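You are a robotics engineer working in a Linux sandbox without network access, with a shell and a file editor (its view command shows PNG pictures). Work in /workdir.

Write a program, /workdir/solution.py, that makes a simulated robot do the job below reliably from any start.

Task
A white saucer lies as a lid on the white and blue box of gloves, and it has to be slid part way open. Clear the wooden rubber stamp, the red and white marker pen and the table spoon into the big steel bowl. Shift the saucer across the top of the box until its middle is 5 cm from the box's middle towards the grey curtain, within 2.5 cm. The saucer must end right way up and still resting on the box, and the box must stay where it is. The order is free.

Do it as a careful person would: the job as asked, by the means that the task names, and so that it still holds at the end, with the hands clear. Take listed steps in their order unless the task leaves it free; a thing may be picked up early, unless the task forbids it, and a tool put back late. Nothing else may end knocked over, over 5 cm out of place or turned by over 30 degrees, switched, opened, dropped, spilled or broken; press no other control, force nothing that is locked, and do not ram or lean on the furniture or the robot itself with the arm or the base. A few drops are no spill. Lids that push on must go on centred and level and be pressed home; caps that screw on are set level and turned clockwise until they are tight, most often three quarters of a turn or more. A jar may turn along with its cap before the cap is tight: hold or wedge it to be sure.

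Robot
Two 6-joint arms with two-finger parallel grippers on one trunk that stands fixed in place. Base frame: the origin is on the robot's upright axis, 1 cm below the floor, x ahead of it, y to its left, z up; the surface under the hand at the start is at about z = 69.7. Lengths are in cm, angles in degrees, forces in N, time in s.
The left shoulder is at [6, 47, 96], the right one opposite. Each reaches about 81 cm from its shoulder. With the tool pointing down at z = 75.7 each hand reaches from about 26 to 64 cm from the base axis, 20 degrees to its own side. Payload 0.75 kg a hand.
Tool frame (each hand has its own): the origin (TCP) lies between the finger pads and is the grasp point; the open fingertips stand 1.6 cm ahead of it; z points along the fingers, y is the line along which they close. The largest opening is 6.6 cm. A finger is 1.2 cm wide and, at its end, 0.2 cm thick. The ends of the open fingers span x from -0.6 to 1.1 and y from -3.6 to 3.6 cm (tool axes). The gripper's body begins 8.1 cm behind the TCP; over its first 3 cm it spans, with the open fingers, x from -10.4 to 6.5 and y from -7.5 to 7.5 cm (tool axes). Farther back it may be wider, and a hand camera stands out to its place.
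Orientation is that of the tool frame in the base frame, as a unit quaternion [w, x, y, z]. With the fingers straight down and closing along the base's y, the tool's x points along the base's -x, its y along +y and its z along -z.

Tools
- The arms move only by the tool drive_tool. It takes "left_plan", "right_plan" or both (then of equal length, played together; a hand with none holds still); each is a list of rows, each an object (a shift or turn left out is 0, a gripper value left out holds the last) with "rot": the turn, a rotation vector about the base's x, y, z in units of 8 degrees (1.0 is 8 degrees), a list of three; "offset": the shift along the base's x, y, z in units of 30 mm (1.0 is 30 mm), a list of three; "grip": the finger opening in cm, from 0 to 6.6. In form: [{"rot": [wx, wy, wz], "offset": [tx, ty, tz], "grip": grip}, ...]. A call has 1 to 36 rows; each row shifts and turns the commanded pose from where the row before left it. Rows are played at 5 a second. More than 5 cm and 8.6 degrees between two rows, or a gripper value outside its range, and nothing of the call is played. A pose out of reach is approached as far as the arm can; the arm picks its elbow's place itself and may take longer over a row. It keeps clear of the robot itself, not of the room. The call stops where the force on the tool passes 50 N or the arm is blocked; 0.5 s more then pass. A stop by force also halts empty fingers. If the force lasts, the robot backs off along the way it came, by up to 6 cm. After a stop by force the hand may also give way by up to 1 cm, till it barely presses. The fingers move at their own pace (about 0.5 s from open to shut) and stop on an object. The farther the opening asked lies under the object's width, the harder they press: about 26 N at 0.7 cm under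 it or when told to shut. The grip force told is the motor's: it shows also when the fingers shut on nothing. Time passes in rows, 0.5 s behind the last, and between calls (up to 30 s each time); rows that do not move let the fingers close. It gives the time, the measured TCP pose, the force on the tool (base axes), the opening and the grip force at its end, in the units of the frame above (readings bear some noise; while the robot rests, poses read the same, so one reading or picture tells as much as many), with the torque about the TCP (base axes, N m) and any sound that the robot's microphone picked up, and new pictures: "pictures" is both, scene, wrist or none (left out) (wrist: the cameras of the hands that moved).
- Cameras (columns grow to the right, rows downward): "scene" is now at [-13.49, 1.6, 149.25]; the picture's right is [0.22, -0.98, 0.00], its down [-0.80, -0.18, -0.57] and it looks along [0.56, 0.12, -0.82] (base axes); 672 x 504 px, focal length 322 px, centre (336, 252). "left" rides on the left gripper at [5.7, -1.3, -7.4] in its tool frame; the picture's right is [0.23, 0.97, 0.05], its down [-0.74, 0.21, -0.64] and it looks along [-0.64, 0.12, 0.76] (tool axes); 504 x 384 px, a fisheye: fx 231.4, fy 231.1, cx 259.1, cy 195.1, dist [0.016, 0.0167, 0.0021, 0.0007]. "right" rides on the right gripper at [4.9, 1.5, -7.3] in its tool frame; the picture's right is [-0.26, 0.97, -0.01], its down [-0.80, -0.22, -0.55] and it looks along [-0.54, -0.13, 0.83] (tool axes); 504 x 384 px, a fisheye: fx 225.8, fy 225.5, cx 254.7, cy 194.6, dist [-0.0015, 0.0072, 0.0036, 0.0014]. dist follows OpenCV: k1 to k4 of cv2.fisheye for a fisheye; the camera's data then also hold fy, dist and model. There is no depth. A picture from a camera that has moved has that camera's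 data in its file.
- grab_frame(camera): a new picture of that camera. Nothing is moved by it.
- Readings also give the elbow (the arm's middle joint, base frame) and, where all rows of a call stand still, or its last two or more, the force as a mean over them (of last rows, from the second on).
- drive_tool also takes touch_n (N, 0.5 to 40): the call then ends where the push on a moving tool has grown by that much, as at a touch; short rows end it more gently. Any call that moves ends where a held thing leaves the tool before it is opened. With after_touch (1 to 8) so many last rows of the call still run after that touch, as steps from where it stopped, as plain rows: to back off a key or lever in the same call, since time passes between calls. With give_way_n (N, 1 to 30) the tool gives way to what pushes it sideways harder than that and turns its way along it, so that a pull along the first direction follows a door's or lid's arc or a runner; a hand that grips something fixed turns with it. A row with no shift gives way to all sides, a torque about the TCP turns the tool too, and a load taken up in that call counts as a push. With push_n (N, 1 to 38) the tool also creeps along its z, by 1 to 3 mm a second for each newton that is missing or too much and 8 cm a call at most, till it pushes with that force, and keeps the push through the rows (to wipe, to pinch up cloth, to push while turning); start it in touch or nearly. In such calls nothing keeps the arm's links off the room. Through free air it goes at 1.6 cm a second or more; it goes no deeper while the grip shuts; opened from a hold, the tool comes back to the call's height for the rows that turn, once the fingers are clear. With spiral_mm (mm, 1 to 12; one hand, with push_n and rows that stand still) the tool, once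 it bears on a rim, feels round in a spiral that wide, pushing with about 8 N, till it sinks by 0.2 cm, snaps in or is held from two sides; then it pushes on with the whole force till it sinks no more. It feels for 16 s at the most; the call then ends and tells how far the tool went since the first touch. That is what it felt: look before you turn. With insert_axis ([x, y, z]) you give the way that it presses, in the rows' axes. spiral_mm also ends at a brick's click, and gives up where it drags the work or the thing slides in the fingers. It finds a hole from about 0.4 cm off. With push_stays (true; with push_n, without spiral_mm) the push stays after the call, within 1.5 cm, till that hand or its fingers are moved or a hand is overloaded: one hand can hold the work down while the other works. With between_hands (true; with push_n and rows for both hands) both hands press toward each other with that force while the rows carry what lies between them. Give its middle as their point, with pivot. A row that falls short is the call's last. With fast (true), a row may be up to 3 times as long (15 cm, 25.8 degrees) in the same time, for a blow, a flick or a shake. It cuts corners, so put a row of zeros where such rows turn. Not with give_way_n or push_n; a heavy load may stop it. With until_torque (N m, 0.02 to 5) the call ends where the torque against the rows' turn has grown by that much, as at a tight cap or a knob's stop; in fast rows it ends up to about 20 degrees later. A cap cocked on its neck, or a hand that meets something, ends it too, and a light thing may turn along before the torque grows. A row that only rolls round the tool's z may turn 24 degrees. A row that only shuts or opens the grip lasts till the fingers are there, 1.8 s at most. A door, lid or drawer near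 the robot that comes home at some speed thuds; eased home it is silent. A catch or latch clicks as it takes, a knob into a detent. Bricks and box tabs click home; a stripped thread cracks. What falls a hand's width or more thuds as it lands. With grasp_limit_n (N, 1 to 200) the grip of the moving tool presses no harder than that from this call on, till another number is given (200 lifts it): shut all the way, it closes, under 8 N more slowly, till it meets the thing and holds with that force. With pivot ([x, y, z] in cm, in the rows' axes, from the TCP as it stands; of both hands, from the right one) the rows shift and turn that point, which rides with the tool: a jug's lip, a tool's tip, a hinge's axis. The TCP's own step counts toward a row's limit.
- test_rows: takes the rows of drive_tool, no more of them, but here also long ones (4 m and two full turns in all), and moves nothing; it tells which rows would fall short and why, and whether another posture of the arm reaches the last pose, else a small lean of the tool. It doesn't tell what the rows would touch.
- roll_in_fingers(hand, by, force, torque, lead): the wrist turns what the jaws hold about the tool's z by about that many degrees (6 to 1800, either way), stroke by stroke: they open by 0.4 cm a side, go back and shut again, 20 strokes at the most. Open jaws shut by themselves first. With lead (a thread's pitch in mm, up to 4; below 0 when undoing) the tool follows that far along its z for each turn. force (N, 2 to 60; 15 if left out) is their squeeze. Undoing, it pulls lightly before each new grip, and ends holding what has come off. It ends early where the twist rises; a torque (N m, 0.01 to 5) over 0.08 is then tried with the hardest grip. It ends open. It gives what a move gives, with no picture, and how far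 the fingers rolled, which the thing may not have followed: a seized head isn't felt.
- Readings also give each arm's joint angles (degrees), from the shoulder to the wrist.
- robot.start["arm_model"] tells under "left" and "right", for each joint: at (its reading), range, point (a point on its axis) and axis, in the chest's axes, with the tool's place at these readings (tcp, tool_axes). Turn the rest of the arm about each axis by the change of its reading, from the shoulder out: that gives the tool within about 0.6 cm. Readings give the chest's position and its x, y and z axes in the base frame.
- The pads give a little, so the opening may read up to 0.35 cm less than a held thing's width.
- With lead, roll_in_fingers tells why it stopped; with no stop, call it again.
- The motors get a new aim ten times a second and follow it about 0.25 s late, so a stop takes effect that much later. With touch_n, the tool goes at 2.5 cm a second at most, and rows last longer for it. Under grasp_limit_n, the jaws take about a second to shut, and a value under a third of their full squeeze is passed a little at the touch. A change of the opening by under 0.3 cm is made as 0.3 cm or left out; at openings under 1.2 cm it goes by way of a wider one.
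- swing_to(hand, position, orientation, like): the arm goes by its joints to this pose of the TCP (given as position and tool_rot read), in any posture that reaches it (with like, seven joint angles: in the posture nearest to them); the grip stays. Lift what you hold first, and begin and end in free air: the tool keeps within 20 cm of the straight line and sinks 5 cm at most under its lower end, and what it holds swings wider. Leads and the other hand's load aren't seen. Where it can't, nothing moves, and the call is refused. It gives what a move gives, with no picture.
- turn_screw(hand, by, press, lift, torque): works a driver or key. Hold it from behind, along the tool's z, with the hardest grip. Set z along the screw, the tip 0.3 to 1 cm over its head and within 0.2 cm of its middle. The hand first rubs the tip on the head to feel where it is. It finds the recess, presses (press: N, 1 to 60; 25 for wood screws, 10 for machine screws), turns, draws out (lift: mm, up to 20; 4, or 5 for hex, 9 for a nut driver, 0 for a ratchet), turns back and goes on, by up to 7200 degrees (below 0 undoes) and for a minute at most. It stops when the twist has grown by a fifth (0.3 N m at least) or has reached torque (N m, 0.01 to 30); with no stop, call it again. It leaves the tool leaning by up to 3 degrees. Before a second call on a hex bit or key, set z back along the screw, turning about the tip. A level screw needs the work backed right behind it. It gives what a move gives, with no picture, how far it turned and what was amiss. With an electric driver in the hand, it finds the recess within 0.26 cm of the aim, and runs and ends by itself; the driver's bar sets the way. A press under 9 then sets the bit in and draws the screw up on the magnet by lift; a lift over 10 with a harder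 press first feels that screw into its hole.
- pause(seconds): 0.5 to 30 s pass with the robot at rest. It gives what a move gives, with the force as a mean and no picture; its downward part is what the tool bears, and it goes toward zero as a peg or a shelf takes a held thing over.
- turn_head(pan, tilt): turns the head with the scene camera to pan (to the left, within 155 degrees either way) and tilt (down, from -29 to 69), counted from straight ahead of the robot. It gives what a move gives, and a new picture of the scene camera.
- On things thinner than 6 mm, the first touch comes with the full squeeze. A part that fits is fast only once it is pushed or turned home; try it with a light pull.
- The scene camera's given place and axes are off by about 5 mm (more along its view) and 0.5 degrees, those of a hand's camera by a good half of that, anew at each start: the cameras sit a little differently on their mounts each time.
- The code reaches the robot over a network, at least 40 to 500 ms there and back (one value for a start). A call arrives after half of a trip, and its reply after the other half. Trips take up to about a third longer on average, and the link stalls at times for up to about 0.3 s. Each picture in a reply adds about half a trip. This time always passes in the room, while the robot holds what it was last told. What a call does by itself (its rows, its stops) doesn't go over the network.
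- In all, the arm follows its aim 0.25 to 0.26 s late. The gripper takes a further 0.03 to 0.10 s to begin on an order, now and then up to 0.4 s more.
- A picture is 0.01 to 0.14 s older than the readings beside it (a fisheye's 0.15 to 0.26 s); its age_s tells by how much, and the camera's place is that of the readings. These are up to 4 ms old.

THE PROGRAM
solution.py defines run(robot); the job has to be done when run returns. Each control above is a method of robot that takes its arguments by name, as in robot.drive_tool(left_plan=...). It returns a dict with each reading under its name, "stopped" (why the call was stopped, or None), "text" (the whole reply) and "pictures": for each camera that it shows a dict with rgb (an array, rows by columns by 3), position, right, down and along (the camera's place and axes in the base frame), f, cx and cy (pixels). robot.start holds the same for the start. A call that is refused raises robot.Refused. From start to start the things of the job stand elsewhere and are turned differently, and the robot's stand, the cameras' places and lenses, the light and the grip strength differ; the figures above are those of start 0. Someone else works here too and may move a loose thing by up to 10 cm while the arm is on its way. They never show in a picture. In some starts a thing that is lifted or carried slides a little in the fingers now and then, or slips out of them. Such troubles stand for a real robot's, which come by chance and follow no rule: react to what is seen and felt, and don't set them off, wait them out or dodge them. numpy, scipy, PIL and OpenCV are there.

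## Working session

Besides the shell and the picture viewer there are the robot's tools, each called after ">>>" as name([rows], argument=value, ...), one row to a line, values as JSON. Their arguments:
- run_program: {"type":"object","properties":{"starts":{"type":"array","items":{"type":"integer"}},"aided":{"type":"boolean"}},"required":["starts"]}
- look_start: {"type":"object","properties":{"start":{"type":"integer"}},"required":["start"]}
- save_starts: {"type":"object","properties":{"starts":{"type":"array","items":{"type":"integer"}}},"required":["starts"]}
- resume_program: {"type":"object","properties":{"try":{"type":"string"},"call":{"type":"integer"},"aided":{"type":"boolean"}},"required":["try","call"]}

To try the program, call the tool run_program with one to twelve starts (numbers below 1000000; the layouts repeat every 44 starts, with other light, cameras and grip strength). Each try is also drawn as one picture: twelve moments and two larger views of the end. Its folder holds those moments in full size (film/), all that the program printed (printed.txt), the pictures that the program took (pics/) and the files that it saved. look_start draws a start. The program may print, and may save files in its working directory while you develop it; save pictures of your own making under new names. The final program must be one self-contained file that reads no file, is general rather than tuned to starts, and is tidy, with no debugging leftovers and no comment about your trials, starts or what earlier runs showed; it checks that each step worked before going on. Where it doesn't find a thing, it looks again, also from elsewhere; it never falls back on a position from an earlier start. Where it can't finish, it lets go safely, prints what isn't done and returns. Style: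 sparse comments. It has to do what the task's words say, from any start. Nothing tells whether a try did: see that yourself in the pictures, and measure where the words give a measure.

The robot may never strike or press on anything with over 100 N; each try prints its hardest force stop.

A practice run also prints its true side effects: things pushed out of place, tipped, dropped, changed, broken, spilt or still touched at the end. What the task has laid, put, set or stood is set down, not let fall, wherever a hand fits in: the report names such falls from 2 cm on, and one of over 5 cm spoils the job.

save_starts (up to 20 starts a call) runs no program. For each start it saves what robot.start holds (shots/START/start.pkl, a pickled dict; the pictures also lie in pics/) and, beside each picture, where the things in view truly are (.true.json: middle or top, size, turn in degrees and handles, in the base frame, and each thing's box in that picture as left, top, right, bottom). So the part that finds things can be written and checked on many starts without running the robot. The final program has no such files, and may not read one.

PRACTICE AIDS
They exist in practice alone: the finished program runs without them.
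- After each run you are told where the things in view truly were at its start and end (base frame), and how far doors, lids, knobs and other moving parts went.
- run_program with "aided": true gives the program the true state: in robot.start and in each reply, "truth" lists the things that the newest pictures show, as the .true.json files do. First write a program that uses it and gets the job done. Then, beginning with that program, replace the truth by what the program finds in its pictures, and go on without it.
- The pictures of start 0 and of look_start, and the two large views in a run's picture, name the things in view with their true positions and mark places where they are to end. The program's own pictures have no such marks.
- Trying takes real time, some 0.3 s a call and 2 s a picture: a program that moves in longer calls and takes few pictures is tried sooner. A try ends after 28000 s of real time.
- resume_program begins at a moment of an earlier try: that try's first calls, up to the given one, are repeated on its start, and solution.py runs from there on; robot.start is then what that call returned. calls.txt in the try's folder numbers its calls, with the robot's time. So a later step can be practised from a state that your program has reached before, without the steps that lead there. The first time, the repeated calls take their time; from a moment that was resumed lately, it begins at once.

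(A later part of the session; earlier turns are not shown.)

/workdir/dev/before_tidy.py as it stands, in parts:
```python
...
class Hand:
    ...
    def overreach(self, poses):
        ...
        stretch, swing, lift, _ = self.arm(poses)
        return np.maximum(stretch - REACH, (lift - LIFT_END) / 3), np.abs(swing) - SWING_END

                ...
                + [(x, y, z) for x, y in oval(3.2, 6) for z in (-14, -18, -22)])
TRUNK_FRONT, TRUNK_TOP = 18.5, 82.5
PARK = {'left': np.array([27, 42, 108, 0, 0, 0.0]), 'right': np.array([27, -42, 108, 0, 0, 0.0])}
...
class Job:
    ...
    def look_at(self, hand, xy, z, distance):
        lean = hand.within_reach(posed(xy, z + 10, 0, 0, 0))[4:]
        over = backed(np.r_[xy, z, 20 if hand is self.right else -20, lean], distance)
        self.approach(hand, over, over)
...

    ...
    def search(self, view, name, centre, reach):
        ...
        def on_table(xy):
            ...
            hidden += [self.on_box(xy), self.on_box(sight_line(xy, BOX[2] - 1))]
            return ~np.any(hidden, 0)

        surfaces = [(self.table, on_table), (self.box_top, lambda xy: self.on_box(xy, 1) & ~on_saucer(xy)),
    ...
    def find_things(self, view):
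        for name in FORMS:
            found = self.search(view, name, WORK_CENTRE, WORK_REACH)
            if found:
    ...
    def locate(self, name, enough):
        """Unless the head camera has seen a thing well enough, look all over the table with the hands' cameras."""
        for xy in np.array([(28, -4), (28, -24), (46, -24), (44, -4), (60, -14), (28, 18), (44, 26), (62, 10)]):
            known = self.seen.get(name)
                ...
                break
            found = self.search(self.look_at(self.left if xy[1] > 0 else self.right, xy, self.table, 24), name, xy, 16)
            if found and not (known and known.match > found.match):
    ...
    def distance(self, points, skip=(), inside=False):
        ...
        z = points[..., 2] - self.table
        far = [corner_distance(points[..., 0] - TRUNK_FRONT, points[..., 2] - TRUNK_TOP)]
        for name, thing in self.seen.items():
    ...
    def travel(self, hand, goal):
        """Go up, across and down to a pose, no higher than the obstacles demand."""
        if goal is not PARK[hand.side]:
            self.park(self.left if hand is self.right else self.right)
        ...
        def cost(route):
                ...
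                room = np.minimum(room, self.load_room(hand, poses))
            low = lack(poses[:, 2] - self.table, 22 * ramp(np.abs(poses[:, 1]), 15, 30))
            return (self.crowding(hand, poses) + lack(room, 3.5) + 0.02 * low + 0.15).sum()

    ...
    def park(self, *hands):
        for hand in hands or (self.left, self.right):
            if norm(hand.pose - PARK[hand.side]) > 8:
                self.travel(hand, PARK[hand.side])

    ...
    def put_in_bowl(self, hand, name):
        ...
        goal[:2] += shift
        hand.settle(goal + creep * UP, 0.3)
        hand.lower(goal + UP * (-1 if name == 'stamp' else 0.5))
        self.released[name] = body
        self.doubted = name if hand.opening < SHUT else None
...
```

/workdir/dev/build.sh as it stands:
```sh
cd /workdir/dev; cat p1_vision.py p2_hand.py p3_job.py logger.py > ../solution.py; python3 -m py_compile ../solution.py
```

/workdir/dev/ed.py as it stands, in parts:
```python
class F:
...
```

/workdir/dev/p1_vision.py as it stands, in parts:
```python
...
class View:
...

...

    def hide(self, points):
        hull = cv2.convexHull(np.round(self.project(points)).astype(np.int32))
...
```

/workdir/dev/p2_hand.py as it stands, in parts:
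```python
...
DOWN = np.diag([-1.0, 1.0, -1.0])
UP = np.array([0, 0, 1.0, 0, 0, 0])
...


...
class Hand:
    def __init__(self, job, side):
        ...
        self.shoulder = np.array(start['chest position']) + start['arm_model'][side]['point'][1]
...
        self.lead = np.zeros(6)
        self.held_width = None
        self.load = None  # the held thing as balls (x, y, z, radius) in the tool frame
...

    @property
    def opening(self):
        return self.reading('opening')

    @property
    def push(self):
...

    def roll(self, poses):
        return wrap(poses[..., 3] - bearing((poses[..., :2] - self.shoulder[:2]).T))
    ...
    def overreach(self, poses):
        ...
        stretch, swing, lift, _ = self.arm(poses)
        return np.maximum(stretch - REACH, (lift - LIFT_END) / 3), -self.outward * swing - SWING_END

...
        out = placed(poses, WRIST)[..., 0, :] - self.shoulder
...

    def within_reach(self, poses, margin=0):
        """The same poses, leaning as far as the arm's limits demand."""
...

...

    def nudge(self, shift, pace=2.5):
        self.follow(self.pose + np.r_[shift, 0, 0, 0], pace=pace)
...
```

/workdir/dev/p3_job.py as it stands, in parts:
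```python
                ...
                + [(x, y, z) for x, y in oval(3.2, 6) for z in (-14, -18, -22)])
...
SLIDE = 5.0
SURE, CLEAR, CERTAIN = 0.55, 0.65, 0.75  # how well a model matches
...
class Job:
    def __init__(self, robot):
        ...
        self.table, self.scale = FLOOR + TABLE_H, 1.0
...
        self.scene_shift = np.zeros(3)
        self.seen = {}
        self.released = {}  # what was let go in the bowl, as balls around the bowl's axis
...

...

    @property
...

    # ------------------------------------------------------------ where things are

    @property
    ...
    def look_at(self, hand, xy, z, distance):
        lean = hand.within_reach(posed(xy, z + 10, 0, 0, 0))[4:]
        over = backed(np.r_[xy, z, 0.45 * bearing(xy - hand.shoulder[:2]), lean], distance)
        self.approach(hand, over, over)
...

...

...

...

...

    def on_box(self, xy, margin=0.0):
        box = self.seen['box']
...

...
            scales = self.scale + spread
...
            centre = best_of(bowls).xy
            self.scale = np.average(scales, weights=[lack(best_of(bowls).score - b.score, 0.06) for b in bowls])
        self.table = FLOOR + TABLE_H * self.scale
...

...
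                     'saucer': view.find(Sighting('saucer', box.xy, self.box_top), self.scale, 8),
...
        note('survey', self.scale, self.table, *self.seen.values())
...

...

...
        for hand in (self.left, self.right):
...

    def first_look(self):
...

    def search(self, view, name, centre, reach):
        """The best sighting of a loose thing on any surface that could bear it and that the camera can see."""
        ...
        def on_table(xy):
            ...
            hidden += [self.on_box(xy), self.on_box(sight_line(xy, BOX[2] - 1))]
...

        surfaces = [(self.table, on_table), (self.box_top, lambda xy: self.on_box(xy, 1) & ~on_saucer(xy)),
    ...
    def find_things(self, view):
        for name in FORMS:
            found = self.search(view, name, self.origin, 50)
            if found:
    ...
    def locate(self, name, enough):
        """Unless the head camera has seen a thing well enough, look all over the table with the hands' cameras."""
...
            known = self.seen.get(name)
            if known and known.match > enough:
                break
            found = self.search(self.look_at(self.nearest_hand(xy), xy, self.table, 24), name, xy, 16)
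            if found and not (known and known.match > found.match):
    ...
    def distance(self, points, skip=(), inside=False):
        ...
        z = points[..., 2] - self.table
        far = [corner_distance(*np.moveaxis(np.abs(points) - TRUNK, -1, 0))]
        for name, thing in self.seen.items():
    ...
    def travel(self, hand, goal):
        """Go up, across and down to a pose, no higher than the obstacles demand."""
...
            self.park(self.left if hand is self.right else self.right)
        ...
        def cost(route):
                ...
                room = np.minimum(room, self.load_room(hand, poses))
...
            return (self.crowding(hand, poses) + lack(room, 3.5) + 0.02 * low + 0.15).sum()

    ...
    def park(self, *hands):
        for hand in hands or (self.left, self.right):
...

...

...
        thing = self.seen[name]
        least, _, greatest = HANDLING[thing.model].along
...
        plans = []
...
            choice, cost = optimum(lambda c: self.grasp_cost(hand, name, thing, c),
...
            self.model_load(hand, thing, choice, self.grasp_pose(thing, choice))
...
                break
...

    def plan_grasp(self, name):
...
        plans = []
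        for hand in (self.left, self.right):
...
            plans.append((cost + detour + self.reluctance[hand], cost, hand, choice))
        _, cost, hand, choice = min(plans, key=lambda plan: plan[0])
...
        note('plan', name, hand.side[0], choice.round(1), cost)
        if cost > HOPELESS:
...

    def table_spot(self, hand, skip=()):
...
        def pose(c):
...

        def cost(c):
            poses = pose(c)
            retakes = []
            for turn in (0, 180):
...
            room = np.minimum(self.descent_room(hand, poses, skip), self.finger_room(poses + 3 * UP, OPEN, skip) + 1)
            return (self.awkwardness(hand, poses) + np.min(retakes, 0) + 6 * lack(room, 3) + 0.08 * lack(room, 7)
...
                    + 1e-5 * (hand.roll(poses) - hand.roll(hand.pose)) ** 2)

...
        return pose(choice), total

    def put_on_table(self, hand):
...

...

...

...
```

```bash
cd /workdir/dev && cat ed.py && cat > e53.py <<'EOF'
from ed import F
with F('p1_vision.py') as f:
    f.sub('''    def hide(self, points):''','''    def brightness(self, points):
        """On a logarithmic scale; NaN outside the picture."""
        return np.log(cv2.remap(self.rgb[..., 1], self.project(points), None, cv2.INTER_LINEAR, borderValue=np.nan) + 6)

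    def hide(self, points):''')
with F('p2_hand.py') as f:
    f.sub('''UP = np.array([0, 0, 1.0, 0, 0, 0])
''','''UP = np.array([0, 0, 1.0, 0, 0, 0])
RESTS = np.array([[27, 42, 111, 0, 0, 0], [10, 72, 111, 80, 0, 0.0]])  # of the left hand: ahead and aside
''')
    f.sub('''        self.lead = np.zeros(6)
        self.held_width''','''        self.outward = np.sign(self.shoulder[1])
        self.rest = None
        self.lead = np.zeros(6)
        self.held_width''')
    f.sub('''    def roll(self, poses):''','''    @property
    def at_rest(self):
        return norm(self.pose - self.rest) < 8

    def roll(self, poses):''')
    f.sub('np.abs(swing) - SWING_END','-self.outward * swing - SWING_END')
    f.sub('''    def within_reach(self''','''    def shortfall(self, poses):
        """By how many cm the poses lie lower than the shoulder lets the hand go."""
        out = placed(poses, WRIST)[..., 0, :] - self.shoulder
        up, forward = UPPER_ARM * heading(LIFT_END - 0.3)
        return (up - np.sqrt((FOREARM ** 2 - (norm(out[..., :2]) - forward) ** 2).clip(0)) - out[..., 2]).clip(0)

    def within_reach(self''')
    f.sub('''    def nudge(self''','''    def make_way(self, pan):
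        """Go to rest out of the head camera's line of sight."""
        ahead, aside = RESTS * [1, self.outward, 1, self.outward, 1, 1]
        self.rest = aside if self.outward * pan > 22 else ahead
        if not self.at_rest:
            self.follow(self.pose + UP * max(0, ahead[2] - self.pose[2]), ahead, self.rest)

    def nudge(self''')
with F('p3_job.py') as f:
    f.between('TRUNK_FRONT, TRUNK_TOP =','SLIDE = 5.0','''TRUNK = np.array([18.5, 60.0, 82.5])  # its upper front corner
''')
    f.sub('''        self.scene_shift = np.zeros(3)
''','''        # The table's own axes: from where the box first stood, x runs along it to the curtain.
        self.origin, self.facing, self.table_edge = None, 0.0, -40.0
        self.scene_shift = np.zeros(3)
''')
    f.sub('''    # ------------------------------------------------------------ where things are
''','''    def nearest_hand(self, xy):
        return self.left if xy[1] > 0 else self.right

    @property
    def placer(self):
        return self.nearest_hand(self.seen['bowl'].xy)

    # ------------------------------------------------------------ where things are
''')
    f.sub('''np.r_[xy, z, 20 if hand is self.right else -20, lean]''','''np.r_[xy, z, 0.45 * bearing(xy - hand.shoulder[:2]), lean]''')
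    f.sub('''    def on_box(self, xy, margin=0.0):''','''    def from_table(self, xy):
        return self.origin + turned(xy, self.facing)

    def in_area(self, xy, low, high):
        local = turned(xy - self.origin, -self.facing)
        return ((local > low) & (local < high)).all(-1)

    def table_room(self, xy):
        """How far places lie inside the table's near edge and clear of the trunk."""
        trunk = np.maximum(xy[..., 0] - TRUNK[0], np.abs(xy[..., 1]) - TRUNK[1])
        return np.minimum((xy - self.origin) @ heading(self.facing) - self.table_edge, trunk)

    def workable(self, xy, reach):
        near = norm(np.abs(xy) - self.left.shoulder[:2]) < reach
        return near & (self.table_room(xy) > 0) & self.in_area(xy, (-40, -28), (24, 46))

    def on_box(self, xy, margin=0.0):''')
    f.between('    def find_fixtures(self','    def search(self','''    def find_bowl(self, view, centre, reach, allowed=None):
        """Its apparent size gives the workplace's scale, and with it a first guess of the table's height."""
        self.scale = 1.02
        for reach, step, spread in ((reach, 0.4, span(0.17, 0.012)), (3, 0.1, span(0.04, 0.002))):
            scales = self.scale + spread
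            bowls = view.scan('bowl', centre, reach, step, [(FLOOR + TABLE_H * s, s, 0) for s in scales], allowed)
            centre = best_of(bowls).xy
            self.scale = np.average(scales, weights=[lack(best_of(bowls).score - b.score, 0.06) for b in bowls])
        self.table = FLOOR + TABLE_H * self.scale
        return centre

    def find_fixtures(self, view, bowl_xy):
        bowl = view.find(Sighting('bowl', bowl_xy, self.table), self.scale, 8)
        guess = Sighting('box', bowl.xy, self.table, bearing(bowl.xy - view.position[:2]))
        box = view.find(guess, self.scale, 40, 80, lambda xy: np.abs(norm(xy - bowl.xy) - 28) < 13)
        self.origin, self.facing = box.xy, box.yaw
        self.seen = {'bowl': bowl, 'box': box,
                     'saucer': view.find(Sighting('saucer', box.xy, self.box_top), self.scale, 8),
                     'tub': view.find(Sighting('tub', self.from_table([10, -24]), self.table, bearing(view.axes[:, 2])),
                                      self.scale, 24, 0, lambda xy: self.in_area(xy, (-12, -38), (32, -12)))}
        note('survey', self.scale, self.table, *self.seen.values())
        return min(box.match + 0.1, self.seen['saucer'].match, bowl.match) >= SURE

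    def find_table_edge(self, view):
        """It shows as a dark band parallel to the box's end, unless the trunk hides it."""
        along = np.arange(-7, -40, -0.25)
        xy = self.from_table(np.stack(np.meshgrid(along, np.arange(-30, 46), indexing='ij'), -1))
        light = view.brightness(np.insert(xy, 2, self.table, -1))
        over_trunk = xy + (view.position[:2] - xy) * (TRUNK[2] - self.table) / (view.position[2] - self.table)
        light[(np.abs(over_trunk) < TRUNK[:2] + 1.5).all(-1)] = np.nan
        steps = [np.nanmedian(row) if np.isfinite(row).sum() > 15 else 0 for row in light[:-6] - light[6:]]
        self.table_edge = max([self.table_edge, *along[4:-2][np.array(steps) > max(0.2, 0.6 * max(steps))]])
        note('edge', max(steps), self.table_edge)

    def face(self, pan):
        for hand in (self.left, self.right):
            hand.make_way(pan)
        self.reply = self.robot.turn_head(pan=float(pan), tilt=55)
        return View(self.reply['pictures']['scene'])

    def first_look(self):
        """Look about for the bowl, until one is found that has the box and the saucer beside it."""
        tried = [np.zeros(2)]
        for pan in self.robot.start['head pan, tilt'][0] + np.array([0, -20, 20, -50, 50]):
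            centre = np.array([52, 63 * np.tan(np.radians(np.clip(pan, -50, 50)))])
            bowl_xy = self.find_bowl(self.face(pan), centre, (28, 48), lambda xy: norm(xy[..., None, :] - tried).min(-1) > 12)
            view = self.face(bearing(bowl_xy - [-13, 12]))
            if self.find_fixtures(view, self.find_bowl(view, bowl_xy, 16)):
                return view
            tried.append(bowl_xy)
        raise Trouble('the bowl, the box and the saucer are not all in view')

    def mark_off_table(self, xy):
        self.table_edge = max(self.table_edge, min((xy - self.origin) @ heading(self.facing) + 3, -10))

    def feel_table(self):
        def pose(c):
            return posed(self.from_table(c[..., :2]), self.table, self.facing + c[..., 2], 0, 0)

        def cost(hand, c):
            poses = pose(c)
            return (self.awkwardness(hand, poses) + 0.2 * lack(self.finger_room(poses, 0), 7)
                    + lack(self.table_room(poses[:, :2]), 5.5) + 0.1 * norm(c[:, :2]))

        hand, spot, _ = self.best_hand(cost, (-26, -20, -60), (6, 28, 60))
        goal = pose(spot)
        hand.grip(1.3)
        self.travel(hand, goal + 3 * UP)
        felt, height = hand.lower(goal - 4 * UP), hand.tip[2]
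        note('table', hand.side, spot, height - self.table)
        hand.nudge(5 * UP[:3])
        hand.grip(OPEN)
        if not felt:
            self.mark_off_table(goal[:2])
        if not felt or height - self.table > 2.4:
            raise Trouble('the table was not felt where it should be')
        return height

    def survey(self):
        """Measure the workplace, and line the head camera up with a hand's."""
        view = self.first_look()
        self.find_table_edge(view)
        self.find_things(view)
        felt = self.feel_table()
        self.scale *= np.sqrt((view.position[2] - felt) / (view.position[2] - self.table))
        self.table = felt
        self.find_fixtures(view, self.seen['bowl'].xy)
        self.find_things(view)
        saucer = self.seen['saucer']
        close = self.look_at(self.nearest_hand(saucer.xy), saucer.xy, saucer.z, 14).find(saucer, self.scale, 6)
        note('shift', close, close.xy - saucer.xy)
        if close.match >= SURE:
            trust = 0.6 + 0.2 * ramp(norm(saucer.xy - view.position[:2]), 70, 100)
            self.scene_shift[:2] = trust * (close.xy - saucer.xy)
        return True

''')
    f.sub('''            return ~np.any(hidden, 0)
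''','''            return self.workable(xy, 76) & ~np.any(hidden, 0)
''')
    f.sub('self.search(view, name, WORK_CENTRE, WORK_REACH)','self.search(view, name, self.origin, 50)')
    f.between('        for xy in np.array([(28, -4)','            known = self.seen.get(name)','''        spots = self.from_table([(-4, 0), (-16, 4), (-16, -16), (0, -16), (16, -4), (-16, 26), (0, 16), (0, 34), (16, 18)])
        for xy in spots[self.workable(spots, 72)]:
''')
    f.sub('self.look_at(self.left if xy[1] > 0 else self.right, xy','self.look_at(self.nearest_hand(xy), xy')
    f.sub('''corner_distance(points[..., 0] - TRUNK_FRONT, points[..., 2] - TRUNK_TOP)''','''corner_distance(*np.moveaxis(np.abs(points) - TRUNK, -1, 0))''')
    f.sub('''        if goal is not PARK[hand.side]:''','''        if goal is not hand.rest:''')
    f.sub('''            low = lack(poses[:, 2] - self.table, 22 * ramp(np.abs(poses[:, 1]), 15, 30))
''','''            aside = np.abs((poses[:, :2] - self.from_table([0, 8])) @ heading(self.facing + 90))
            low = lack(poses[:, 2] - self.table, 22 * ramp(aside, 15, 30))
''')
    f.sub('''            if norm(hand.pose - PARK[hand.side]) > 8:
                self.travel(hand, PARK[hand.side])''','''            if not hand.at_rest:
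                self.travel(hand, hand.rest)''')
    f.sub('''            if norm(hand.pose - PARK[hand.side]) > 8:
                drawn''','''            if not hand.at_rest:
                drawn''')
    f.between('    def plan_grasp(self','        note(\'plan\'','''    def best_grasp(self, hand, name):
        """A choice, its cost and that of putting the load down; where that takes a lean, the grasp may share it."""
        thing = self.seen[name]
        least, _, greatest = HANDLING[thing.model].along
        skew = 45 if thing.model != 'stamp' and thing.z < self.table + 1 else 0
        plans = []
        for back, forth in ((-35, 35), (-35, -22), (-22, -10), (10, 22), (22, 35)):
            choice, cost = optimum(lambda c: self.grasp_cost(hand, name, thing, c),
                                   (least, -180, back, -30, -skew), (greatest, 180, forth, 30, skew))
            self.model_load(hand, thing, choice, self.grasp_pose(thing, choice))
            goal, onward = self.bowl_spot(hand, name) if hand is self.placer else self.table_spot(hand, (name,))
            plans.append((choice, cost, onward))
            if plans[0][1] > HOPELESS or (len(plans) == 1 and self.tilting(hand, goal[None])[0] < 2):
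                break
        note('grasps', hand.side[0], np.array([p[1:] for p in plans]).round(1).tolist())
        return min(plans, key=lambda plan: plan[1] + 0.5 * plan[2])

    def plan_grasp(self, name):
        """Choose a hand and a grasp; what the hand far from the bowl takes goes by way of the table to the other."""
        plans = []
        for hand in (self.left, self.right):
            choice, cost, onward = self.best_grasp(hand, name)
            detour = 0 if hand is self.placer else 2.2 + 0.5 * onward
            plans.append((cost + detour + self.reluctance[hand], cost, hand, choice))
        _, cost, hand, choice = min(plans, key=lambda plan: plan[0])
        self.reluctance[hand] += 1 if hand is self.placer else 5
''')
    f.between('    def table_spot(self','            self.travel(hand, backed(np.r_[self.seen[\'bowl\'].xy - 3','''    def table_spot(self, hand, skip=()):
        """A pose, and its cost, that sets the load on free table within reach of the hand near the bowl."""
        def pose(c):
            poses = posed(self.from_table(c[..., :2]), 0, *np.moveaxis(c[..., 2:], -1, 0))
            return self.resting(hand, poses, lambda xy: self.table)

        def cost(c):
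            poses = pose(c)
            retakes = []
            for turn in (0, 180):
                retake = self.placer.within_reach(poses * [1, 1, 1, 1, 0, 0] + [0, 0, 0, turn, 0, 0], 1.0)
                retakes.append(self.crowding(self.placer, retake) + (norm(retake[:, 4:]) / 10) ** 2)
            edge = self.table_room(placed(poses, hand.load[:, :3])[..., :2]).min(-1)
            room = np.minimum(self.descent_room(hand, poses, skip), self.finger_room(poses + 3 * UP, OPEN, skip) + 1)
            return (self.awkwardness(hand, poses) + np.min(retakes, 0) + 6 * lack(room, 3) + 0.08 * lack(room, 7)
                    + 4 * lack(edge, 3.5) + 0.03 * lack(edge, 10) + 4 * self.tilting(hand, poses)
                    + 1e-5 * (hand.roll(poses) - hand.roll(hand.pose)) ** 2)

        choice, total = optimum(cost, (max(self.table_edge, -28), -14, -180, -30, -30), (8, 30, 180, 30, 30), 6000)
        return pose(choice), total

    def put_on_table(self, hand):
        goal, _ = self.table_spot(hand)
        note('relay', goal, _, self.descent_room(hand, goal[None])[0])
        self.travel(hand, goal + 5 * UP)
        hand.settle(goal + 2 * UP, 0.5)
        if not hand.lower(goal - 4 * UP):
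            self.mark_off_table(goal[:2])
            raise Trouble('the table was not felt where it should be')
        self.let_go(hand)

    def bowl_spot(self, hand, name):
        """A pose, and its cost, that sets the load low in the bowl, or as near to that as the arm reaches."""
        bowl = self.seen['bowl']

        def pose(c):
            poses = posed(bowl.xy + c[..., :2], 0, *np.moveaxis(c[..., 2:], -1, 0))
            return self.resting(hand, poses, lambda xy: self.table + self.scale * np.interp(
                (norm(xy - bowl.xy) + 0.3) / self.scale, BOWL_R, BOWL_H))

        def cost(c):
            poses = pose(c)
            fall = hand.shortfall(poses)
            poses[:, 2] += fall
            points = placed(poses, hand.load[:, :3])
            room = self.descent_room(hand, poses, ('bowl', name))
            return (self.awkwardness(hand, poses) + 1.5 * (points[..., 2].mean(-1) - self.table) + fall * (3 + fall)
                    + self.tilting(hand, poses) + 3 * lack(room, 1.0) + 0.4 * lack(room, 2.2)
                    + 0.3 * (name == 'stamp') * norm(points[..., :2].mean(1) - bowl.xy - [1.3, 0]) ** 2
                    + 1e-5 * (hand.roll(poses) - hand.roll(hand.pose)) ** 2)

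        choice, total = optimum(cost, (-8, -8, -180, -35, -30), (8, 8, 180, 35, 30))
        return pose(choice), total

    def put_in_bowl(self, hand, name):
        rim = self.table + BOWL_H[-1] * self.scale
        for _ in range(3):
            goal, _ = self.bowl_spot(hand, name)
            note('bowl plan', goal[:2] - self.seen['bowl'].xy, goal, _, hand.shortfall(goal))
''')
    f.sub('''        hand.settle(goal + creep * UP, 0.3)
        hand.lower(goal + UP * (-1 if name == 'stamp' else 0.5))
''','''        end = goal + UP * (-1 if name == 'stamp' else 0.5)
        hand.settle(goal + UP * max(creep, hand.shortfall(goal) + 1), 0.3)
        hand.lower(end + UP * hand.shortfall(end))
''')
EOF
python3 e53.py && sh build.sh && grep -n -E 'PARK|WORK_|TRUNK_' p*_*.py | grep -v _0
```

```text
class F:
    def __init__(s,p): s.p='/workdir/dev/'+p; s.t=open(s.p).read()
    def __enter__(s): return s
    def __exit__(s,e,*a):
        if e is None: open(s.p,'w').write(s.t)
    def sub(s,a,b):
        assert s.t.count(a)==1,(s.t.count(a),a); s.t=s.t.replace(a,b)
    def between(s,a,b,new):
        i=s.t.index(a);j=s.t.index(b,i) if b else len(s.t);s.t=s.t[:i]+new+s.t[j:]
```

```bash
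cd /workdir/dev && cat > mock.py <<'EOF'
import pickle,json,os,sys,numpy as np,types,time
S=types.ModuleType('S');sys.modules['S']=S
exec(''.join(open(f'/workdir/dev/{p}').read() for p in('p1_vision.py','p2_hand.py','p3_job.py')),S.__dict__)
S.note=lambda *a:None
np.set_printoptions(precision=1,suppress=True,linewidth=200)
def shot(s):
    d=pickle.load(open(f'/workdir/shots/{s}/start.pkl','rb'));T={}
    for c in('scene','left','right'):
        for t in json.load(open(f'/workdir/shots/{s}/pics/000_{c}.true.json'))['things']: T.setdefault(t['name'],t)
    return d,T
def job(d,pic=None):
    r=types.SimpleNamespace(start=d);j=S.Job(r)
    j.face=lambda pan:S.View(pic or d['pictures']['scene'])
    return j
def fmt(a): return f'<{a.model} {a.xy[0]:.1f},{a.xy[1]:.1f} y{a.yaw:.0f} m{a.match:.2f}>'
EOF
cat > t30.py <<'EOF'
from mock import *
import glob,cv2
from multiprocessing import Pool
def one(r):
    s=int(r.split('start')[-1]);d,T=shot(s)
    p=sorted(glob.glob(r+'/pics/*_scene.json'))[1];pic=json.load(open(p));pic['rgb']=cv2.imread(p[:-4]+'png')[...,::-1].copy()
    if s==22: d,T=shot(66);pic=None
    j=job(d,pic);t=time.process_time()
    try: v=j.first_look()
    except S.Trouble as e: return f'{s} {e} '+' '.join(map(fmt,j.seen.values()))
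    j.find_table_edge(v);t1=time.process_time();j.find_things(v);b=T['box of nitrile gloves']
    return f"{s} true {b['centre'][:2]} {b['yaw']} dz {j.table-b['foot_top_z'][0]:.1f} edge {j.table_edge} t {t1-t:.0f},{time.process_time()-t1:.0f} "+' '.join(map(fmt,j.seen.values()))
print(json.load(open('/workdir/runs/023_start21/pics/004_scene.json')).keys())
with Pool(4) as P: print(*P.map(one,sorted(glob.glob('/workdir/runs/023_*'))),sep='\n')
EOF
python3 t30.py
```

```text
dict_keys(['position', 'right', 'down', 'along', 'f', 'cx', 'cy', 'age_s'])
20 true [38.4, -4.8] 5.0 dz -0.0 edge -40.0 t 5,5 <bowl 46.2,22.1 y0 m0.89> <box 38.7,-4.6 y4 m0.87> <saucer 38.9,-4.6 y0 m0.96> <tub 60.1,-22.2 y0 m0.89> <stamp 38.7,-5.3 y3 m0.81> <marker 46.5,-4.1 y95 m0.72> <spoon 31.0,-4.0 y84 m0.85>
21 true [41.3, -11.0] -45.0 dz -0.4 edge -9.5 t 5,5 <bowl 65.2,9.1 y0 m0.87> <box 41.8,-11.0 y-44 m0.77> <saucer 41.9,-11.2 y0 m0.97> <tub 44.0,-43.3 y0 m0.90> <stamp 41.1,-11.6 y-39 m0.75> <marker 47.4,-16.8 y44 m0.81> <spoon 35.9,-5.5 y-136 m0.79>
22 true [51.8, -78.3] -51.0 dz -0.6 edge -24.0 t 6,6 <bowl 77.5,-64.6 y0 m0.59> <box 53.1,-79.4 y-52 m0.76> <saucer 53.1,-79.4 y0 m0.70> <tub 46.0,-108.3 y-40 m0.68> <stamp 51.9,-79.6 y-48 m0.65> <spoon 48.2,-71.6 y41 m0.63>
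23 true [42.0, -4.9] -6.0 dz 0.5 edge -21.5 t 5,6 <bowl 50.5,16.0 y0 m0.83> <box 42.7,-5.0 y-7 m0.83> <saucer 42.8,-4.7 y0 m0.89> <tub 57.9,-36.8 y0 m0.86> <stamp 43.0,-5.8 y-3 m0.80> <marker 51.9,-5.8 y83 m0.83> <spoon 33.7,-4.9 y-84 m0.78>
24 true [35.1, -5.2] 3.0 dz 0.6 edge -40.0 t 5,5 <bowl 34.4,18.3 y0 m0.90> <box 35.2,-4.1 y3 m0.69> <saucer 35.3,-4.1 y0 m0.94> <tub 58.8,-29.5 y0 m0.86> <stamp 35.0,-4.8 y1 m0.80> <marker 42.9,-3.8 y95 m0.71> <spoon 26.2,-5.1 y88 m0.78>
25 true [38.8, -5.3] 4.0 dz -0.7 edge -11.0 t 5,5 <bowl 51.2,18.0 y0 m0.85> <box 38.9,-5.9 y4 m0.85> <saucer 39.1,-5.9 y0 m0.91> <tub 67.9,-28.4 y0 m0.87> <stamp 38.9,-6.7 y4 m0.78> <marker 47.2,-5.4 y96 m0.71> <spoon 30.7,-6.5 y-80 m0.82>
26 true [47.8, -6.3] -6.0 dz 0.8 edge -26.5 t 5,6 <bowl 48.4,15.8 y0 m0.86> <box 48.4,-6.4 y-6 m0.80> <saucer 48.4,-6.4 y0 m0.88> <tub 57.9,-36.6 y0 m0.84> <stamp 48.5,-7.3 y-6 m0.79> <marker 57.6,-7.5 y83 m0.77> <spoon 38.9,-4.7 y-94 m0.83>
27 true [46.5, -8.3] -5.0 dz -0.4 edge -40.0 t 5,6 <bowl 45.2,17.1 y0 m0.88> <box 45.6,-9.2 y-4 m0.80> <saucer 45.7,-9.0 y0 m0.86> <tub 52.7,-31.4 y0 m0.85> <stamp 45.5,-9.5 y-7 m0.76> <marker 53.5,-9.8 y86 m0.64> <spoon 36.7,-8.4 y-107 m0.78>
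28 true [38.1, -6.6] -4.0 dz 0.0 edge -40.0 t 5,5 <bowl 46.8,17.5 y0 m0.86> <box 39.5,-6.6 y-4 m0.83> <saucer 39.7,-6.6 y0 m0.95> <tub 56.4,-31.5 y0 m0.86> <stamp 39.4,-7.2 y-5 m0.81> <marker 47.7,-7.2 y88 m0.68> <spoon 31.3,-6.2 y-93 m0.82>
29 true [46.5, -17.4] 0.0 dz 0.4 edge -22.0 t 6,5 <bowl 52.1,6.8 y0 m0.82> <box 46.4,-16.3 y-1 m0.78> <saucer 46.4,-16.3 y0 m0.86> <tub 65.8,-46.1 y0 m0.85> <stamp 46.3,-17.3 y-7 m0.74> <marker 55.5,-16.5 y92 m0.73> <spoon 37.2,-16.3 y-87 m0.78>
```

```bash
cd /workdir/dev && cat >> mock.py <<'EOF'
def true_job(s,bowl=None,tub=None,edge=-40):
    d,T=shot(s);j=job(d);b=T['box of nitrile gloves'];j.table=b['foot_top_z'][0];j.scale=b['size'][0]/20.5
    G=S.Sighting;xy=lambda n,k='centre':np.array(T[n][k][:2])
    j.origin,j.facing,j.table_edge=xy('box of nitrile gloves'),b['yaw'],edge
    j.seen={'box':G('box',j.origin,j.table,b['yaw']),'saucer':G('saucer',xy('saucer'),j.box_top),'bowl':G('bowl',np.array(bowl) if bowl else xy('mixing bowl','top'),j.table),
      'tub':G('tub',np.array(tub),j.table),'stamp':G('stamp',xy('rubber stamp'),j.box_top+.6*j.scale,T['rubber stamp']['yaw']),
      'marker':G('marker',xy('marker pen'),j.box_top,T['marker pen']['yaw']),'spoon':G('spoon',xy('spoon'),j.box_top,T['spoon']['yaw'])}
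    return j
EOF
cat > t31.py <<'EOF'
from mock import *
from multiprocessing import Pool
from dataclasses import replace
def one(a):
    j=true_job(*a);o=[f'== {a[0]}'];S.note=lambda *x:o.append('   '+' '.join(map(str,x))[:150])
    for name in S.FORMS:
        for _ in range(2):
            j.reluctance={j.left:0,j.right:5*_};t=time.process_time()
            try: h,c=j.plan_grasp(name)
            except S.Trouble as e: o.append(str(e));break
            t=time.process_time()-t
            th=j.seen.pop(name);j.model_load(h,th,c,j.grasp_pose(th,c))
            if h is j.placer:
                g,cost=j.bowl_spot(h,name);f=h.shortfall(g);g2=g+f*S.UP;P=S.placed(g2,h.load[:,:3])
                o.append(f"{name} bowl {g[:2]-j.seen['bowl'].xy} z {g[2]-j.table:.1f} {g[3:]} cost {cost:.1f} fall {f:.1f} tilt {j.tilting(h,g[None])[0]:.1f} over {h.overreach(g2)[0]:.1f} stretch {h.arm(g2)[0]:.1f} body {j.distance(S.placed(g2,S.BODY),inside=True).min():.1f} mid {P[:,2].mean()-j.table:.1f} t{t:.0f}")
                j.released[name]=np.c_[S.placed(g,h.load[:,:3])-[*j.seen['bowl'].xy,0],h.load[:,3]];break
            g,cost=j.table_spot(h);P=S.placed(g,h.load[:,:3]);o.append(f'{name} table {g} cost {cost:.1f} edge {j.table_room(P[:,:2]).min():.1f} t{t:.0f}')
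            g0=j.grasp_pose(th,c);dy=g[3]-g0[3]
            j.seen[name]=replace(th,xy=g[:2]+S.turned(th.xy-g0[:2],dy),z=j.table,yaw=th.yaw+dy)
    return '\n'.join(o)
if __name__=='__main__':
    with Pool(4) as P: print(*P.map(one,[(21,None,(43.5,-43),-11),(22,(76.5,-63.5),(45,-107),-23),(29,None,(66,-47),-22),(25,None,(68,-28),-11.5)]),sep='\n')
EOF
python3 t31.py
```

```text
== 21
   grasps l [[9.8, 35.6]]
   grasps r [[0.0, 26.8]]
   plan stamp l [   0.  -164.1   35.   -17.6    0. ] 9.820824935850023
stamp bowl [-0.6  6.9] z 11.2 [143.2 -18.5  33. ] cost 35.6 fall 0.0 tilt 0.5 over -1.5 stretch 54.6 body 1.7 mid 8.6 t13
   grasps l [[279.2, 12.8]]
   grasps r [[1.9, 36.5], [5.8, 39.7], [2.2, 37.7], [3.0, 45.5], [8.5, 50.9]]
   plan marker r [-4.3 80.6 -3.4 -2.2  0. ] 1.8612117787750118
marker table [ 35.3 -24.8  70.8 105.   -3.5  20.4] cost 36.5 edge 8.4 t51
   grasps l [[147.0, 11.3]]
   grasps r [[1.0, 44.0]]
   plan marker r [ -1.2 -58.1  -5.6   2.4   0. ] 0.9729227432593621
marker table [ 35.7 -25.2  69.1  97.2  -9.1  12.7] cost 43.3 edge 11.9 t13
   grasps l [[3.4, 14.9]]
   grasps r [[1.2, 41.9], [3.8, 44.3], [2.0, 45.3], [2.9, 49.8], [3.9, 46.6]]
   plan spoon l [ -2.8  29.2  -6.3 -11.8   0. ] 3.3600605185125225
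spoon bowl [-5.9  4.2] z 8.9 [-102.4  -19.6    4.9] cost 14.9 fall 0.0 tilt 0.5 over -1.3 stretch 55.3 body 2.2 mid 9.0 t50
== 22
   grasps l [[13162.2, 3621.3]]
   grasps r [[0.0, 63.4], [2.5, 33.5], [0.5, 44.6], [0.5, 42.7], [2.5, 33.1]]
   plan stamp r [   0.  -126.4   22.    -0.     0. ] 2.4693877574283603
stamp bowl [-6.3  0.1] z 8.8 [-168.7  -22.7   -2.6] cost 33.1 fall 0.0 tilt 0.4 over -0.0 stretch 59.1 body 1.5 mid 5.8 t26
   grasps l [[17026.6, 3546.4]]
   grasps r [[9.5, 18.0]]
   plan marker r [-4.3 -9.7  6.5 15.5  0. ] 9.4544812877696
marker bowl [-8. -8.] z 10.0 [109.1 -29.1  -1.6] cost 18.0 fall 0.0 tilt 0.7 over -0.8 stretch 58.3 body 0.7 mid 10.3 t13
   grasps l [[9280.4, 3668.1]]
   grasps r [[1.0, 21.0]]
   plan spoon r [  1.4 -58.    1.3   1.    0. ] 1.0327185811949953
spoon bowl [-7.6  3.3] z 11.2 [ 73.8 -17.1  12.3] cost 21.0 fall 0.0 tilt 1.9 over -0.6 stretch 58.5 body 2.6 mid 12.1 t13
== 29
   grasps l [[107.0, 15.3]]
   grasps r [[0.0, 1.3]]
   plan stamp r [  0.  -74.9  -0.    0.    0. ] 3.5342004872863447e-06
stamp table [30.3  0.1 81.2 12.7 -0.3  0.2] cost 1.3 edge 5.1 t13
   grasps l [[0.1, 7.9]]
   grasps r [[0.1, 1.1]]
   plan stamp l [  0.  -71.4  -2.8  -0.1   0. ] 0.06339992815491907
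stamp bowl [-1.1  2. ] z 5.5 [-43.6  -4.1   4.2] cost 7.9 fall 0.0 tilt 1.0 over -0.8 stretch 58.3 body 3.4 mid 2.6 t13
   grasps l [[310.7, 10.4]]
   grasps r [[1.4, 1.6]]
   plan marker r [-4.  69.5 -2.  -0.8  0. ] 1.396655959021289
marker table [28.5 -2.3 76.3 89.9  0.3 -2.4] cost 1.6 edge 4.0 t13
   grasps l [[0.5, 10.6]]
   grasps r [[0.5, 1.6]]
   plan marker l [ -0.5 149.4   2.1  -2.1  -0. ] 0.4500981431139467
marker bowl [-7.8  2. ] z 5.4 [81.2  9.  -0.9] cost 10.6 fall 0.0 tilt 0.2 over -1.3 stretch 57.8 body 2.2 mid 6.3 t13
   grasps l [[7.2, 12.5], [7.2, 12.5], [17.4, 10.9], [22.7, 10.0], [10.6, 12.0]]
   grasps r [[0.4, 2.0]]
   plan spoon r [ -2.8 -28.2  -2.3  -1.8   0. ] 0.4247021718584506
spoon table [28.6 -2.9 76.5 83.6  2.8 -1.3] cost 1.9 edge 3.3 t26
   grasps l [[0.4, 10.4]]
   grasps r [[0.1, 1.7]]
   plan spoon l [-2.4 40.   0.4 -0.4 -2.7] 0.39471904373722044
spoon bowl [-1.7 -2.7] z 4.7 [60.7 -6.6 13. ] cost 10.4 fall 0.0 tilt 1.1 over -1.3 stretch 57.6 body 2.2 mid 5.1 t13
== 25
   grasps l [[1.0, 5.1]]
   grasps r [[0.0, 29.0]]
   plan stamp l [ 0.  83.  11.3  6.9  0. ] 0.9933201639807081
stamp bowl [2.7 0.4] z 4.8 [-180.    -9.6   -6.8] cost 5.1 fall 0.0 tilt 0.3 over -2.7 stretch 53.6 body 2.2 mid 2.3 t13
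   grasps l [[4.7, 7.2]]
   grasps r [[1.7, 17.8], [3.5, 11.7], [1.9, 14.5], [1.9, 21.0], [3.5, 10.5]]
   plan marker l [ 4.1 30.2 16.3  5.7  0. ] 4.698185167658589
marker bowl [-3.7 -3.3] z 4.2 [-108.     7.    -3.8] cost 7.2 fall 0.0 tilt 1.0 over -1.4 stretch 55.3 body 2.3 mid 3.7 t51
   grasps l [[0.7, 8.3]]
   grasps r [[0.8, 12.8]]
   plan spoon l [-2.8 61.9 -5.5 -3.   0. ] 0.6784313483556301
spoon bowl [-2.2  3.4] z 4.6 [-61.    2.3  -7.2] cost 8.3 fall 0.0 tilt 0.7 over -3.7 stretch 52.1 body 3.0 mid 4.4 t13
```

>>> run_program(starts=[66,26], aided=true)

```text
start 66: the program ran to its end; ended at 1313 s after 445 calls; force stops 0; side effects: none; picture: runs/026_start66/film.png
truly, at the start (base frame, cm): rubber stamp middle [51.0, -78.9, 88.7], turned -51.0 degrees; marker pen middle [57.4, -85.2, 84.8], turned 39.0 degrees; spoon middle [46.8, -70.5, 84.7], turned 45.0 degrees; saucer middle [51.8, -78.3, 84.8], turned -51.0 degrees; box of nitrile gloves middle [51.8, -78.3, 80.4], turned -51.0 degrees
truly, at the end (base frame, cm): rubber stamp middle [32.7, -79.6, 81.0], turned 40.0 degrees; marker pen middle [26.8, -79.5, 77.8], turned 33.0 degrees; spoon middle [28.5, -75.7, 77.8], turned 37.0 degrees; saucer middle [54.9, -82.2, 84.8], turned -50.0 degrees; box of nitrile gloves middle [51.8, -78.3, 80.4], turned -51.0 degrees

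start 26: the program ran to its end; ended at 552 s after 264 calls; force stops 0; side effects: none; picture: runs/026_start26/film.png
truly, at the start (base frame, cm): rubber stamp middle [47.8, -7.2, 85.9], turned -6.0 degrees; mixing bowl top [47.9, 15.9, 74.7], turned -23.0 degrees; marker pen middle [56.6, -7.2, 82.1], turned 84.0 degrees; spoon middle [38.7, -4.6, 82.0], turned -96.0 degrees; saucer middle [47.8, -6.3, 82.1], turned -6.0 degrees; box of nitrile gloves middle [47.8, -6.3, 77.7], turned -6.0 degrees; mixed cracker bag middle [49.6, -30.2, 93.9], turned -115.0 degrees; mixed cracker bag middle [54.1, -30.8, 94.4], turned -177.0 degrees; mixed cracker bag middle [48.8, -30.9, 88.0], turned -129.0 degrees; steel mixing bowl middle [47.9, 15.9, 80.8], turned -23.0 degrees; mixed cracker bag middle [47.0, -37.0, 91.5], turned -83.0 degrees; mixed cracker bag middle [57.3, -26.5, 91.7], turned -173.0 degrees; mixed cracker bag middle [50.4, -33.6, 88.8], turned -85.0 degrees; mixed cracker bag middle [53.3, -36.7, 94.0], turned -101.0 degrees; mixed cracker bag middle [55.0, -27.1, 85.4], turned -148.0 degrees; mixed cracker bag middle [52.9, -40.2, 94.9], turned 147.0 degrees
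truly, at the end (base frame, cm): rubber stamp middle [49.5, 16.6, 78.8], turned 53.0 degrees; mixing bowl top [47.9, 15.9, 74.7], turned -23.0 degrees; marker pen middle [47.5, 16.0, 77.2], turned 121.0 degrees; spoon middle [46.2, 15.6, 79.5], turned 49.0 degrees; saucer middle [52.7, -7.2, 82.1], turned 42.0 degrees; box of nitrile gloves middle [48.0, -6.3, 77.7], turned -5.0 degrees; mixed cracker bag middle [47.0, -37.0, 91.5], turned -83.0 degrees; mixed cracker bag middle [52.9, -40.2, 94.9], turned 147.0 degrees; mixed cracker bag middle [49.6, -30.2, 93.9], turned -115.0 degrees; mixed cracker bag middle [53.3, -36.7, 94.0], turned -101.0 degrees; mixed cracker bag middle [51.1, -43.8, 90.2], turned -46.0 degrees; mixed cracker bag middle [50.4, -33.6, 88.8], turned -85.0 degrees; mixed cracker bag middle [54.0, -36.3, 91.9], turned 146.0 degrees; mixed cracker bag middle [54.1, -30.8, 94.4], turned -177.0 degrees; mixed cracker bag middle [48.8, -30.9, 88.0], turned -129.0 degrees; mixed cracker bag middle [48.1, -38.5, 84.8], turned -89.0 degrees
truly, parts that move: sealer arm turns from -22 (shut) to 0 (open) degrees: -22 at the start, -22 to -22 on the way, -22 at the end; sealer timer dial turns from -120 (shut) to 120 (open) degrees: -85.7 at the start, -85.7 to -85.7 on the way, -85.7 at the end
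```

```bash
cd /workdir/dev && grep -E '^[0-9]+ (survey|edge|table|shift|update|plan|bowl|PRINT|far|search)' ../runs/026_start66/notes.txt | cut -c1-210 | head -32; grep -c . ../runs/026_start66/notes.txt; grep -E 'PRINT|bowl far' ../runs/026_start66/notes.txt | cut -c1-70 | tr '\n' '|'; python3 ev.py 026_start26
```

```text
3 survey 1.12 77.01 <bowl 76.5,-64.3 z77.0 y0 s0.78 m0.71> <box 52.1,-79.3 z77.0 y-50 s0.69 m0.69> <saucer 52.1,-79.3 z84.1 y0 s0.86 m0.86> <tub 38.2,-104.2 z77.0 y-40 s0.58 m0.58>
3 edge 0.73 -23.50
3 search <stamp 42.2,-71.7 z77.0 y35 s0.24 m0.20> <fallen stamp 48.9,-108.9 z77.0 y101 s0.40 m0.38> <stamp 47.5,-75.8 z84.1 y-46 s0.61 m0.51> <fallen stamp 59.9,-85.9 z84.1 y40 s0.59 m0.56> <stamp 50.4,-79.0 z8
3 search <marker 66.6,-85.0 z77.0 y115 s0.36 m0.36> <marker 57.6,-86.2 z84.1 y38 s0.58 m0.58> <marker 53.4,-77.9 z85.6 y137 s0.42 m0.42> <marker 78.6,-70.5 z79.4 y134 s0.31 m0.31>
3 search <spoon 53.5,-101.5 z77.0 y129 s0.51 m0.50> <spoon 47.1,-71.4 z84.1 y42 s0.58 m0.57> <spoon 50.8,-80.9 z85.6 y152 s0.36 m0.35>
15 table right [-12.65 -16.53  55.23] 0.09
17 survey 1.12 77.09 <bowl 76.4,-64.2 z77.1 y0 s0.78 m0.71> <box 52.0,-79.1 z77.1 y-50 s0.68 m0.68> <saucer 52.1,-79.3 z84.2 y0 s0.85 m0.85> <tub 45.8,-108.4 z77.1 y-40 s0.55 m0.55>
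17 search <stamp 42.2,-71.6 z77.1 y35 s0.23 m0.19> <fallen stamp 42.5,-71.7 z77.1 y31 s0.17 m0.16> <stamp 44.4,-72.0 z84.2 y-46 s0.50 m0.42> <fallen stamp 59.8,-85.8 z84.2 y41 s0.59 m0.56> <stamp 50.4,-79.0 z84
17 search <marker 66.5,-84.9 z77.1 y114 s0.35 m0.35> <marker 57.9,-86.5 z84.2 y43 s0.57 m0.57> <marker 53.2,-77.8 z85.6 y139 s0.43 m0.43> <marker 78.7,-70.5 z79.5 y133 s0.30 m0.30>
17 search <spoon 45.5,-95.9 z77.1 y-41 s0.49 m0.48> <spoon 47.0,-71.3 z84.2 y41 s0.57 m0.56> <spoon 50.6,-80.5 z85.6 y150 s0.36 m0.35>
19 shift <saucer 51.0,-78.7 z84.2 y0 s0.67 m0.68> [-1.08  0.59]
21 update <bowl 75.5,-63.7 z77.1 y0 s0.79 m0.71>
21 update <box 51.1,-78.7 z77.1 y-50 s0.69 m0.69>
21 update <saucer 51.2,-78.8 z84.2 y0 s0.86 m0.86>
21 search <stamp 41.3,-71.3 z77.1 y37 s0.25 m0.20> <fallen stamp 62.9,-97.0 z77.1 y-154 s0.45 m0.43> <stamp 43.5,-71.6 z84.2 y-46 s0.50 m0.42> <fallen stamp 58.9,-85.3 z84.2 y41 s0.58 m0.55> <stamp 49.4,-78.3 z
21 search <marker 63.2,-97.0 z77.1 y-134 s0.38 m0.38> <marker 57.0,-86.0 z84.2 y44 s0.58 m0.58> <marker 52.3,-77.3 z85.6 y139 s0.43 m0.43> <marker 77.3,-69.5 z79.5 y134 s0.30 m0.30>
21 search <spoon 54.7,-102.6 z77.1 y140 s0.52 m0.51> <spoon 46.0,-70.9 z84.2 y41 s0.58 m0.57> <spoon 49.8,-80.1 z85.6 y150 s0.37 m0.37>
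21 plan stamp r [   0.  -123.4   22.     0.     0. ] 2.47
23 far <stamp 49.9,-79.1 z84.8 y-46 s0.89 m0.74>
48 update <bowl 75.6,-63.7 z77.1 y0 s0.79 m0.72>
48 update <box 51.0,-78.7 z77.1 y-50 s0.70 m0.70>
48 update <saucer 51.3,-79.1 z84.2 y0 s0.90 m0.90>
48 search <stamp 33.3,-79.9 z77.1 y-48 s0.66 m0.55> <fallen stamp 32.9,-80.6 z77.1 y-28 s0.61 m0.58> <stamp 64.1,-84.0 z84.2 y-50 s0.29 m0.24> <fallen stamp 63.0,-82.8 z84.2 y-8 s0.30 m0.29> <stamp 52.6,-75.8 z
48 search <marker 63.5,-96.6 z77.1 y-135 s0.44 m0.44> <marker 57.0,-86.0 z84.2 y44 s0.59 m0.59> <marker 53.9,-75.5 z85.6 y134 s0.37 m0.37> <marker 77.6,-70.0 z79.5 y135 s0.31 m0.31>
48 search <spoon 54.9,-102.6 z77.1 y140 s0.50 m0.49> <spoon 46.2,-70.8 z84.2 y42 s0.61 m0.60> <spoon 47.9,-81.3 z85.6 y-62 s0.23 m0.22>
50 search <stamp 33.2,-81.5 z77.1 y-38 s0.66 m0.82> <fallen stamp 33.7,-80.4 z77.1 y-68 s0.51 m0.72> <stamp 52.7,-90.8 z84.2 y44 s0.36 m0.05> <fallen stamp 54.1,-91.8 z84.2 y-15 s0.32 m0.03> <stamp 50.1,-77.4 z
50 plan stamp r [  0.  -89.6  22.    0.    0. ] 2.47
52 far <stamp 33.1,-80.5 z77.1 y-38 s0.97 m0.81>
75 update <bowl 75.5,-63.7 z77.1 y0 s0.76 m0.69>
75 update <box 51.1,-78.7 z77.1 y-50 s0.69 m0.69>
75 update <saucer 51.3,-79.1 z84.2 y0 s0.89 m0.89>
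75 search <stamp 31.4,-77.9 z77.1 y-85 s0.51 m0.42> <fallen stamp 31.6,-78.4 z77.1 y86 s0.52 m0.49> <stamp 64.5,-83.5 z84.2 y-42 s0.30 m0.25> <fallen stamp 59.6,-84.4 z84.2 y55 s0.32 m0.31> <stamp 52.8,-76.0 z8
588
258 PRINT marker: something is in the way|261 PRINT marker: something is in the way|264 PRINT marker: something is in the way|267 PRINT marker: something is in the way|270 PRINT marker: something is in the way|273 PRINT marker: something is in the way|276 PRINT marker: something is in the way|279 PRINT spoon: something is in the way|282 PRINT spoon: something is in the way|285 PRINT spoon: something is in the way|288 PRINT spoon: something is in the way|291 PRINT spoon: something is in the way|294 PRINT spoon: something is in the way|297 PRINT spoon: something is in the way|297 PRINT saucer: loose things on the box are in its way|300 PRINT stamp: something is in the way|303 PRINT stamp: something is in the way|306 PRINT stamp: something is in the way|309 PRINT stamp: something is in the way|312 PRINT stamp: something is in the way|315 PRINT stamp: something is in the way|318 PRINT stamp: something is in the way|321 PRINT marker: something is in the way|324 PRINT marker: something is in the way|327 PRINT marker: something is in the way|330 PRINT marker: something is in the way|333 PRINT marker: something is in the way|336 PRINT marker: something is in the way|339 PRINT marker: something is in the way|342 PRINT spoon: something is in the way|345 PRINT spoon: something is in the way|348 PRINT spoon: something is in the way|351 PRINT spoon: something is in the way|354 PRINT spoon: something is in the way|357 PRINT spoon: something is in the way|445 PRINT Not done: the stamp is not in the bowl; the marker is not in|== 026_start26 TRUE 1.09 74.3 | 23 plan stamp r  |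 47 plan stamp l  | 77 plan marker r | 98 *marker [-2.4,-1.7,-4.1] t91 | 98 STOP stopped in row 6 (right hand): the held thing left the tool; the commanded pose is now the meas | 98 PRINT marker: it is not in the fingers | 102 plan marker r | 111 *saucer [-0.4,-0.1,0.5] t11 | 112 *marker [0.6,-0.2,0.0] t54 | 112 *saucer [0.0,-0.2,0.5] t24 | 117 *saucer [-1.7,-3.5,0.1] t25 | 118 *spoon [0.3,0.0,0.0] t14 | 118 *saucer [-0.1,0.2,-1.1] t0 | 134 plan marker l | 165 *marker [2.9,0.8,-2.4] t126 | 170 plan spoon l  | 186 PRINT spoon: the fingers met something on the way down | 190 plan spoon l  | 208 *box [0.3,0.0,0.0] t0 | 240 *spoon [-0.3,-0.7,-1.0] t15 | 245 way [5.58 3.31] | 264 way [0.05 0.18] | 264 way [0.05 0.18] | 264 PRINT Done.
```

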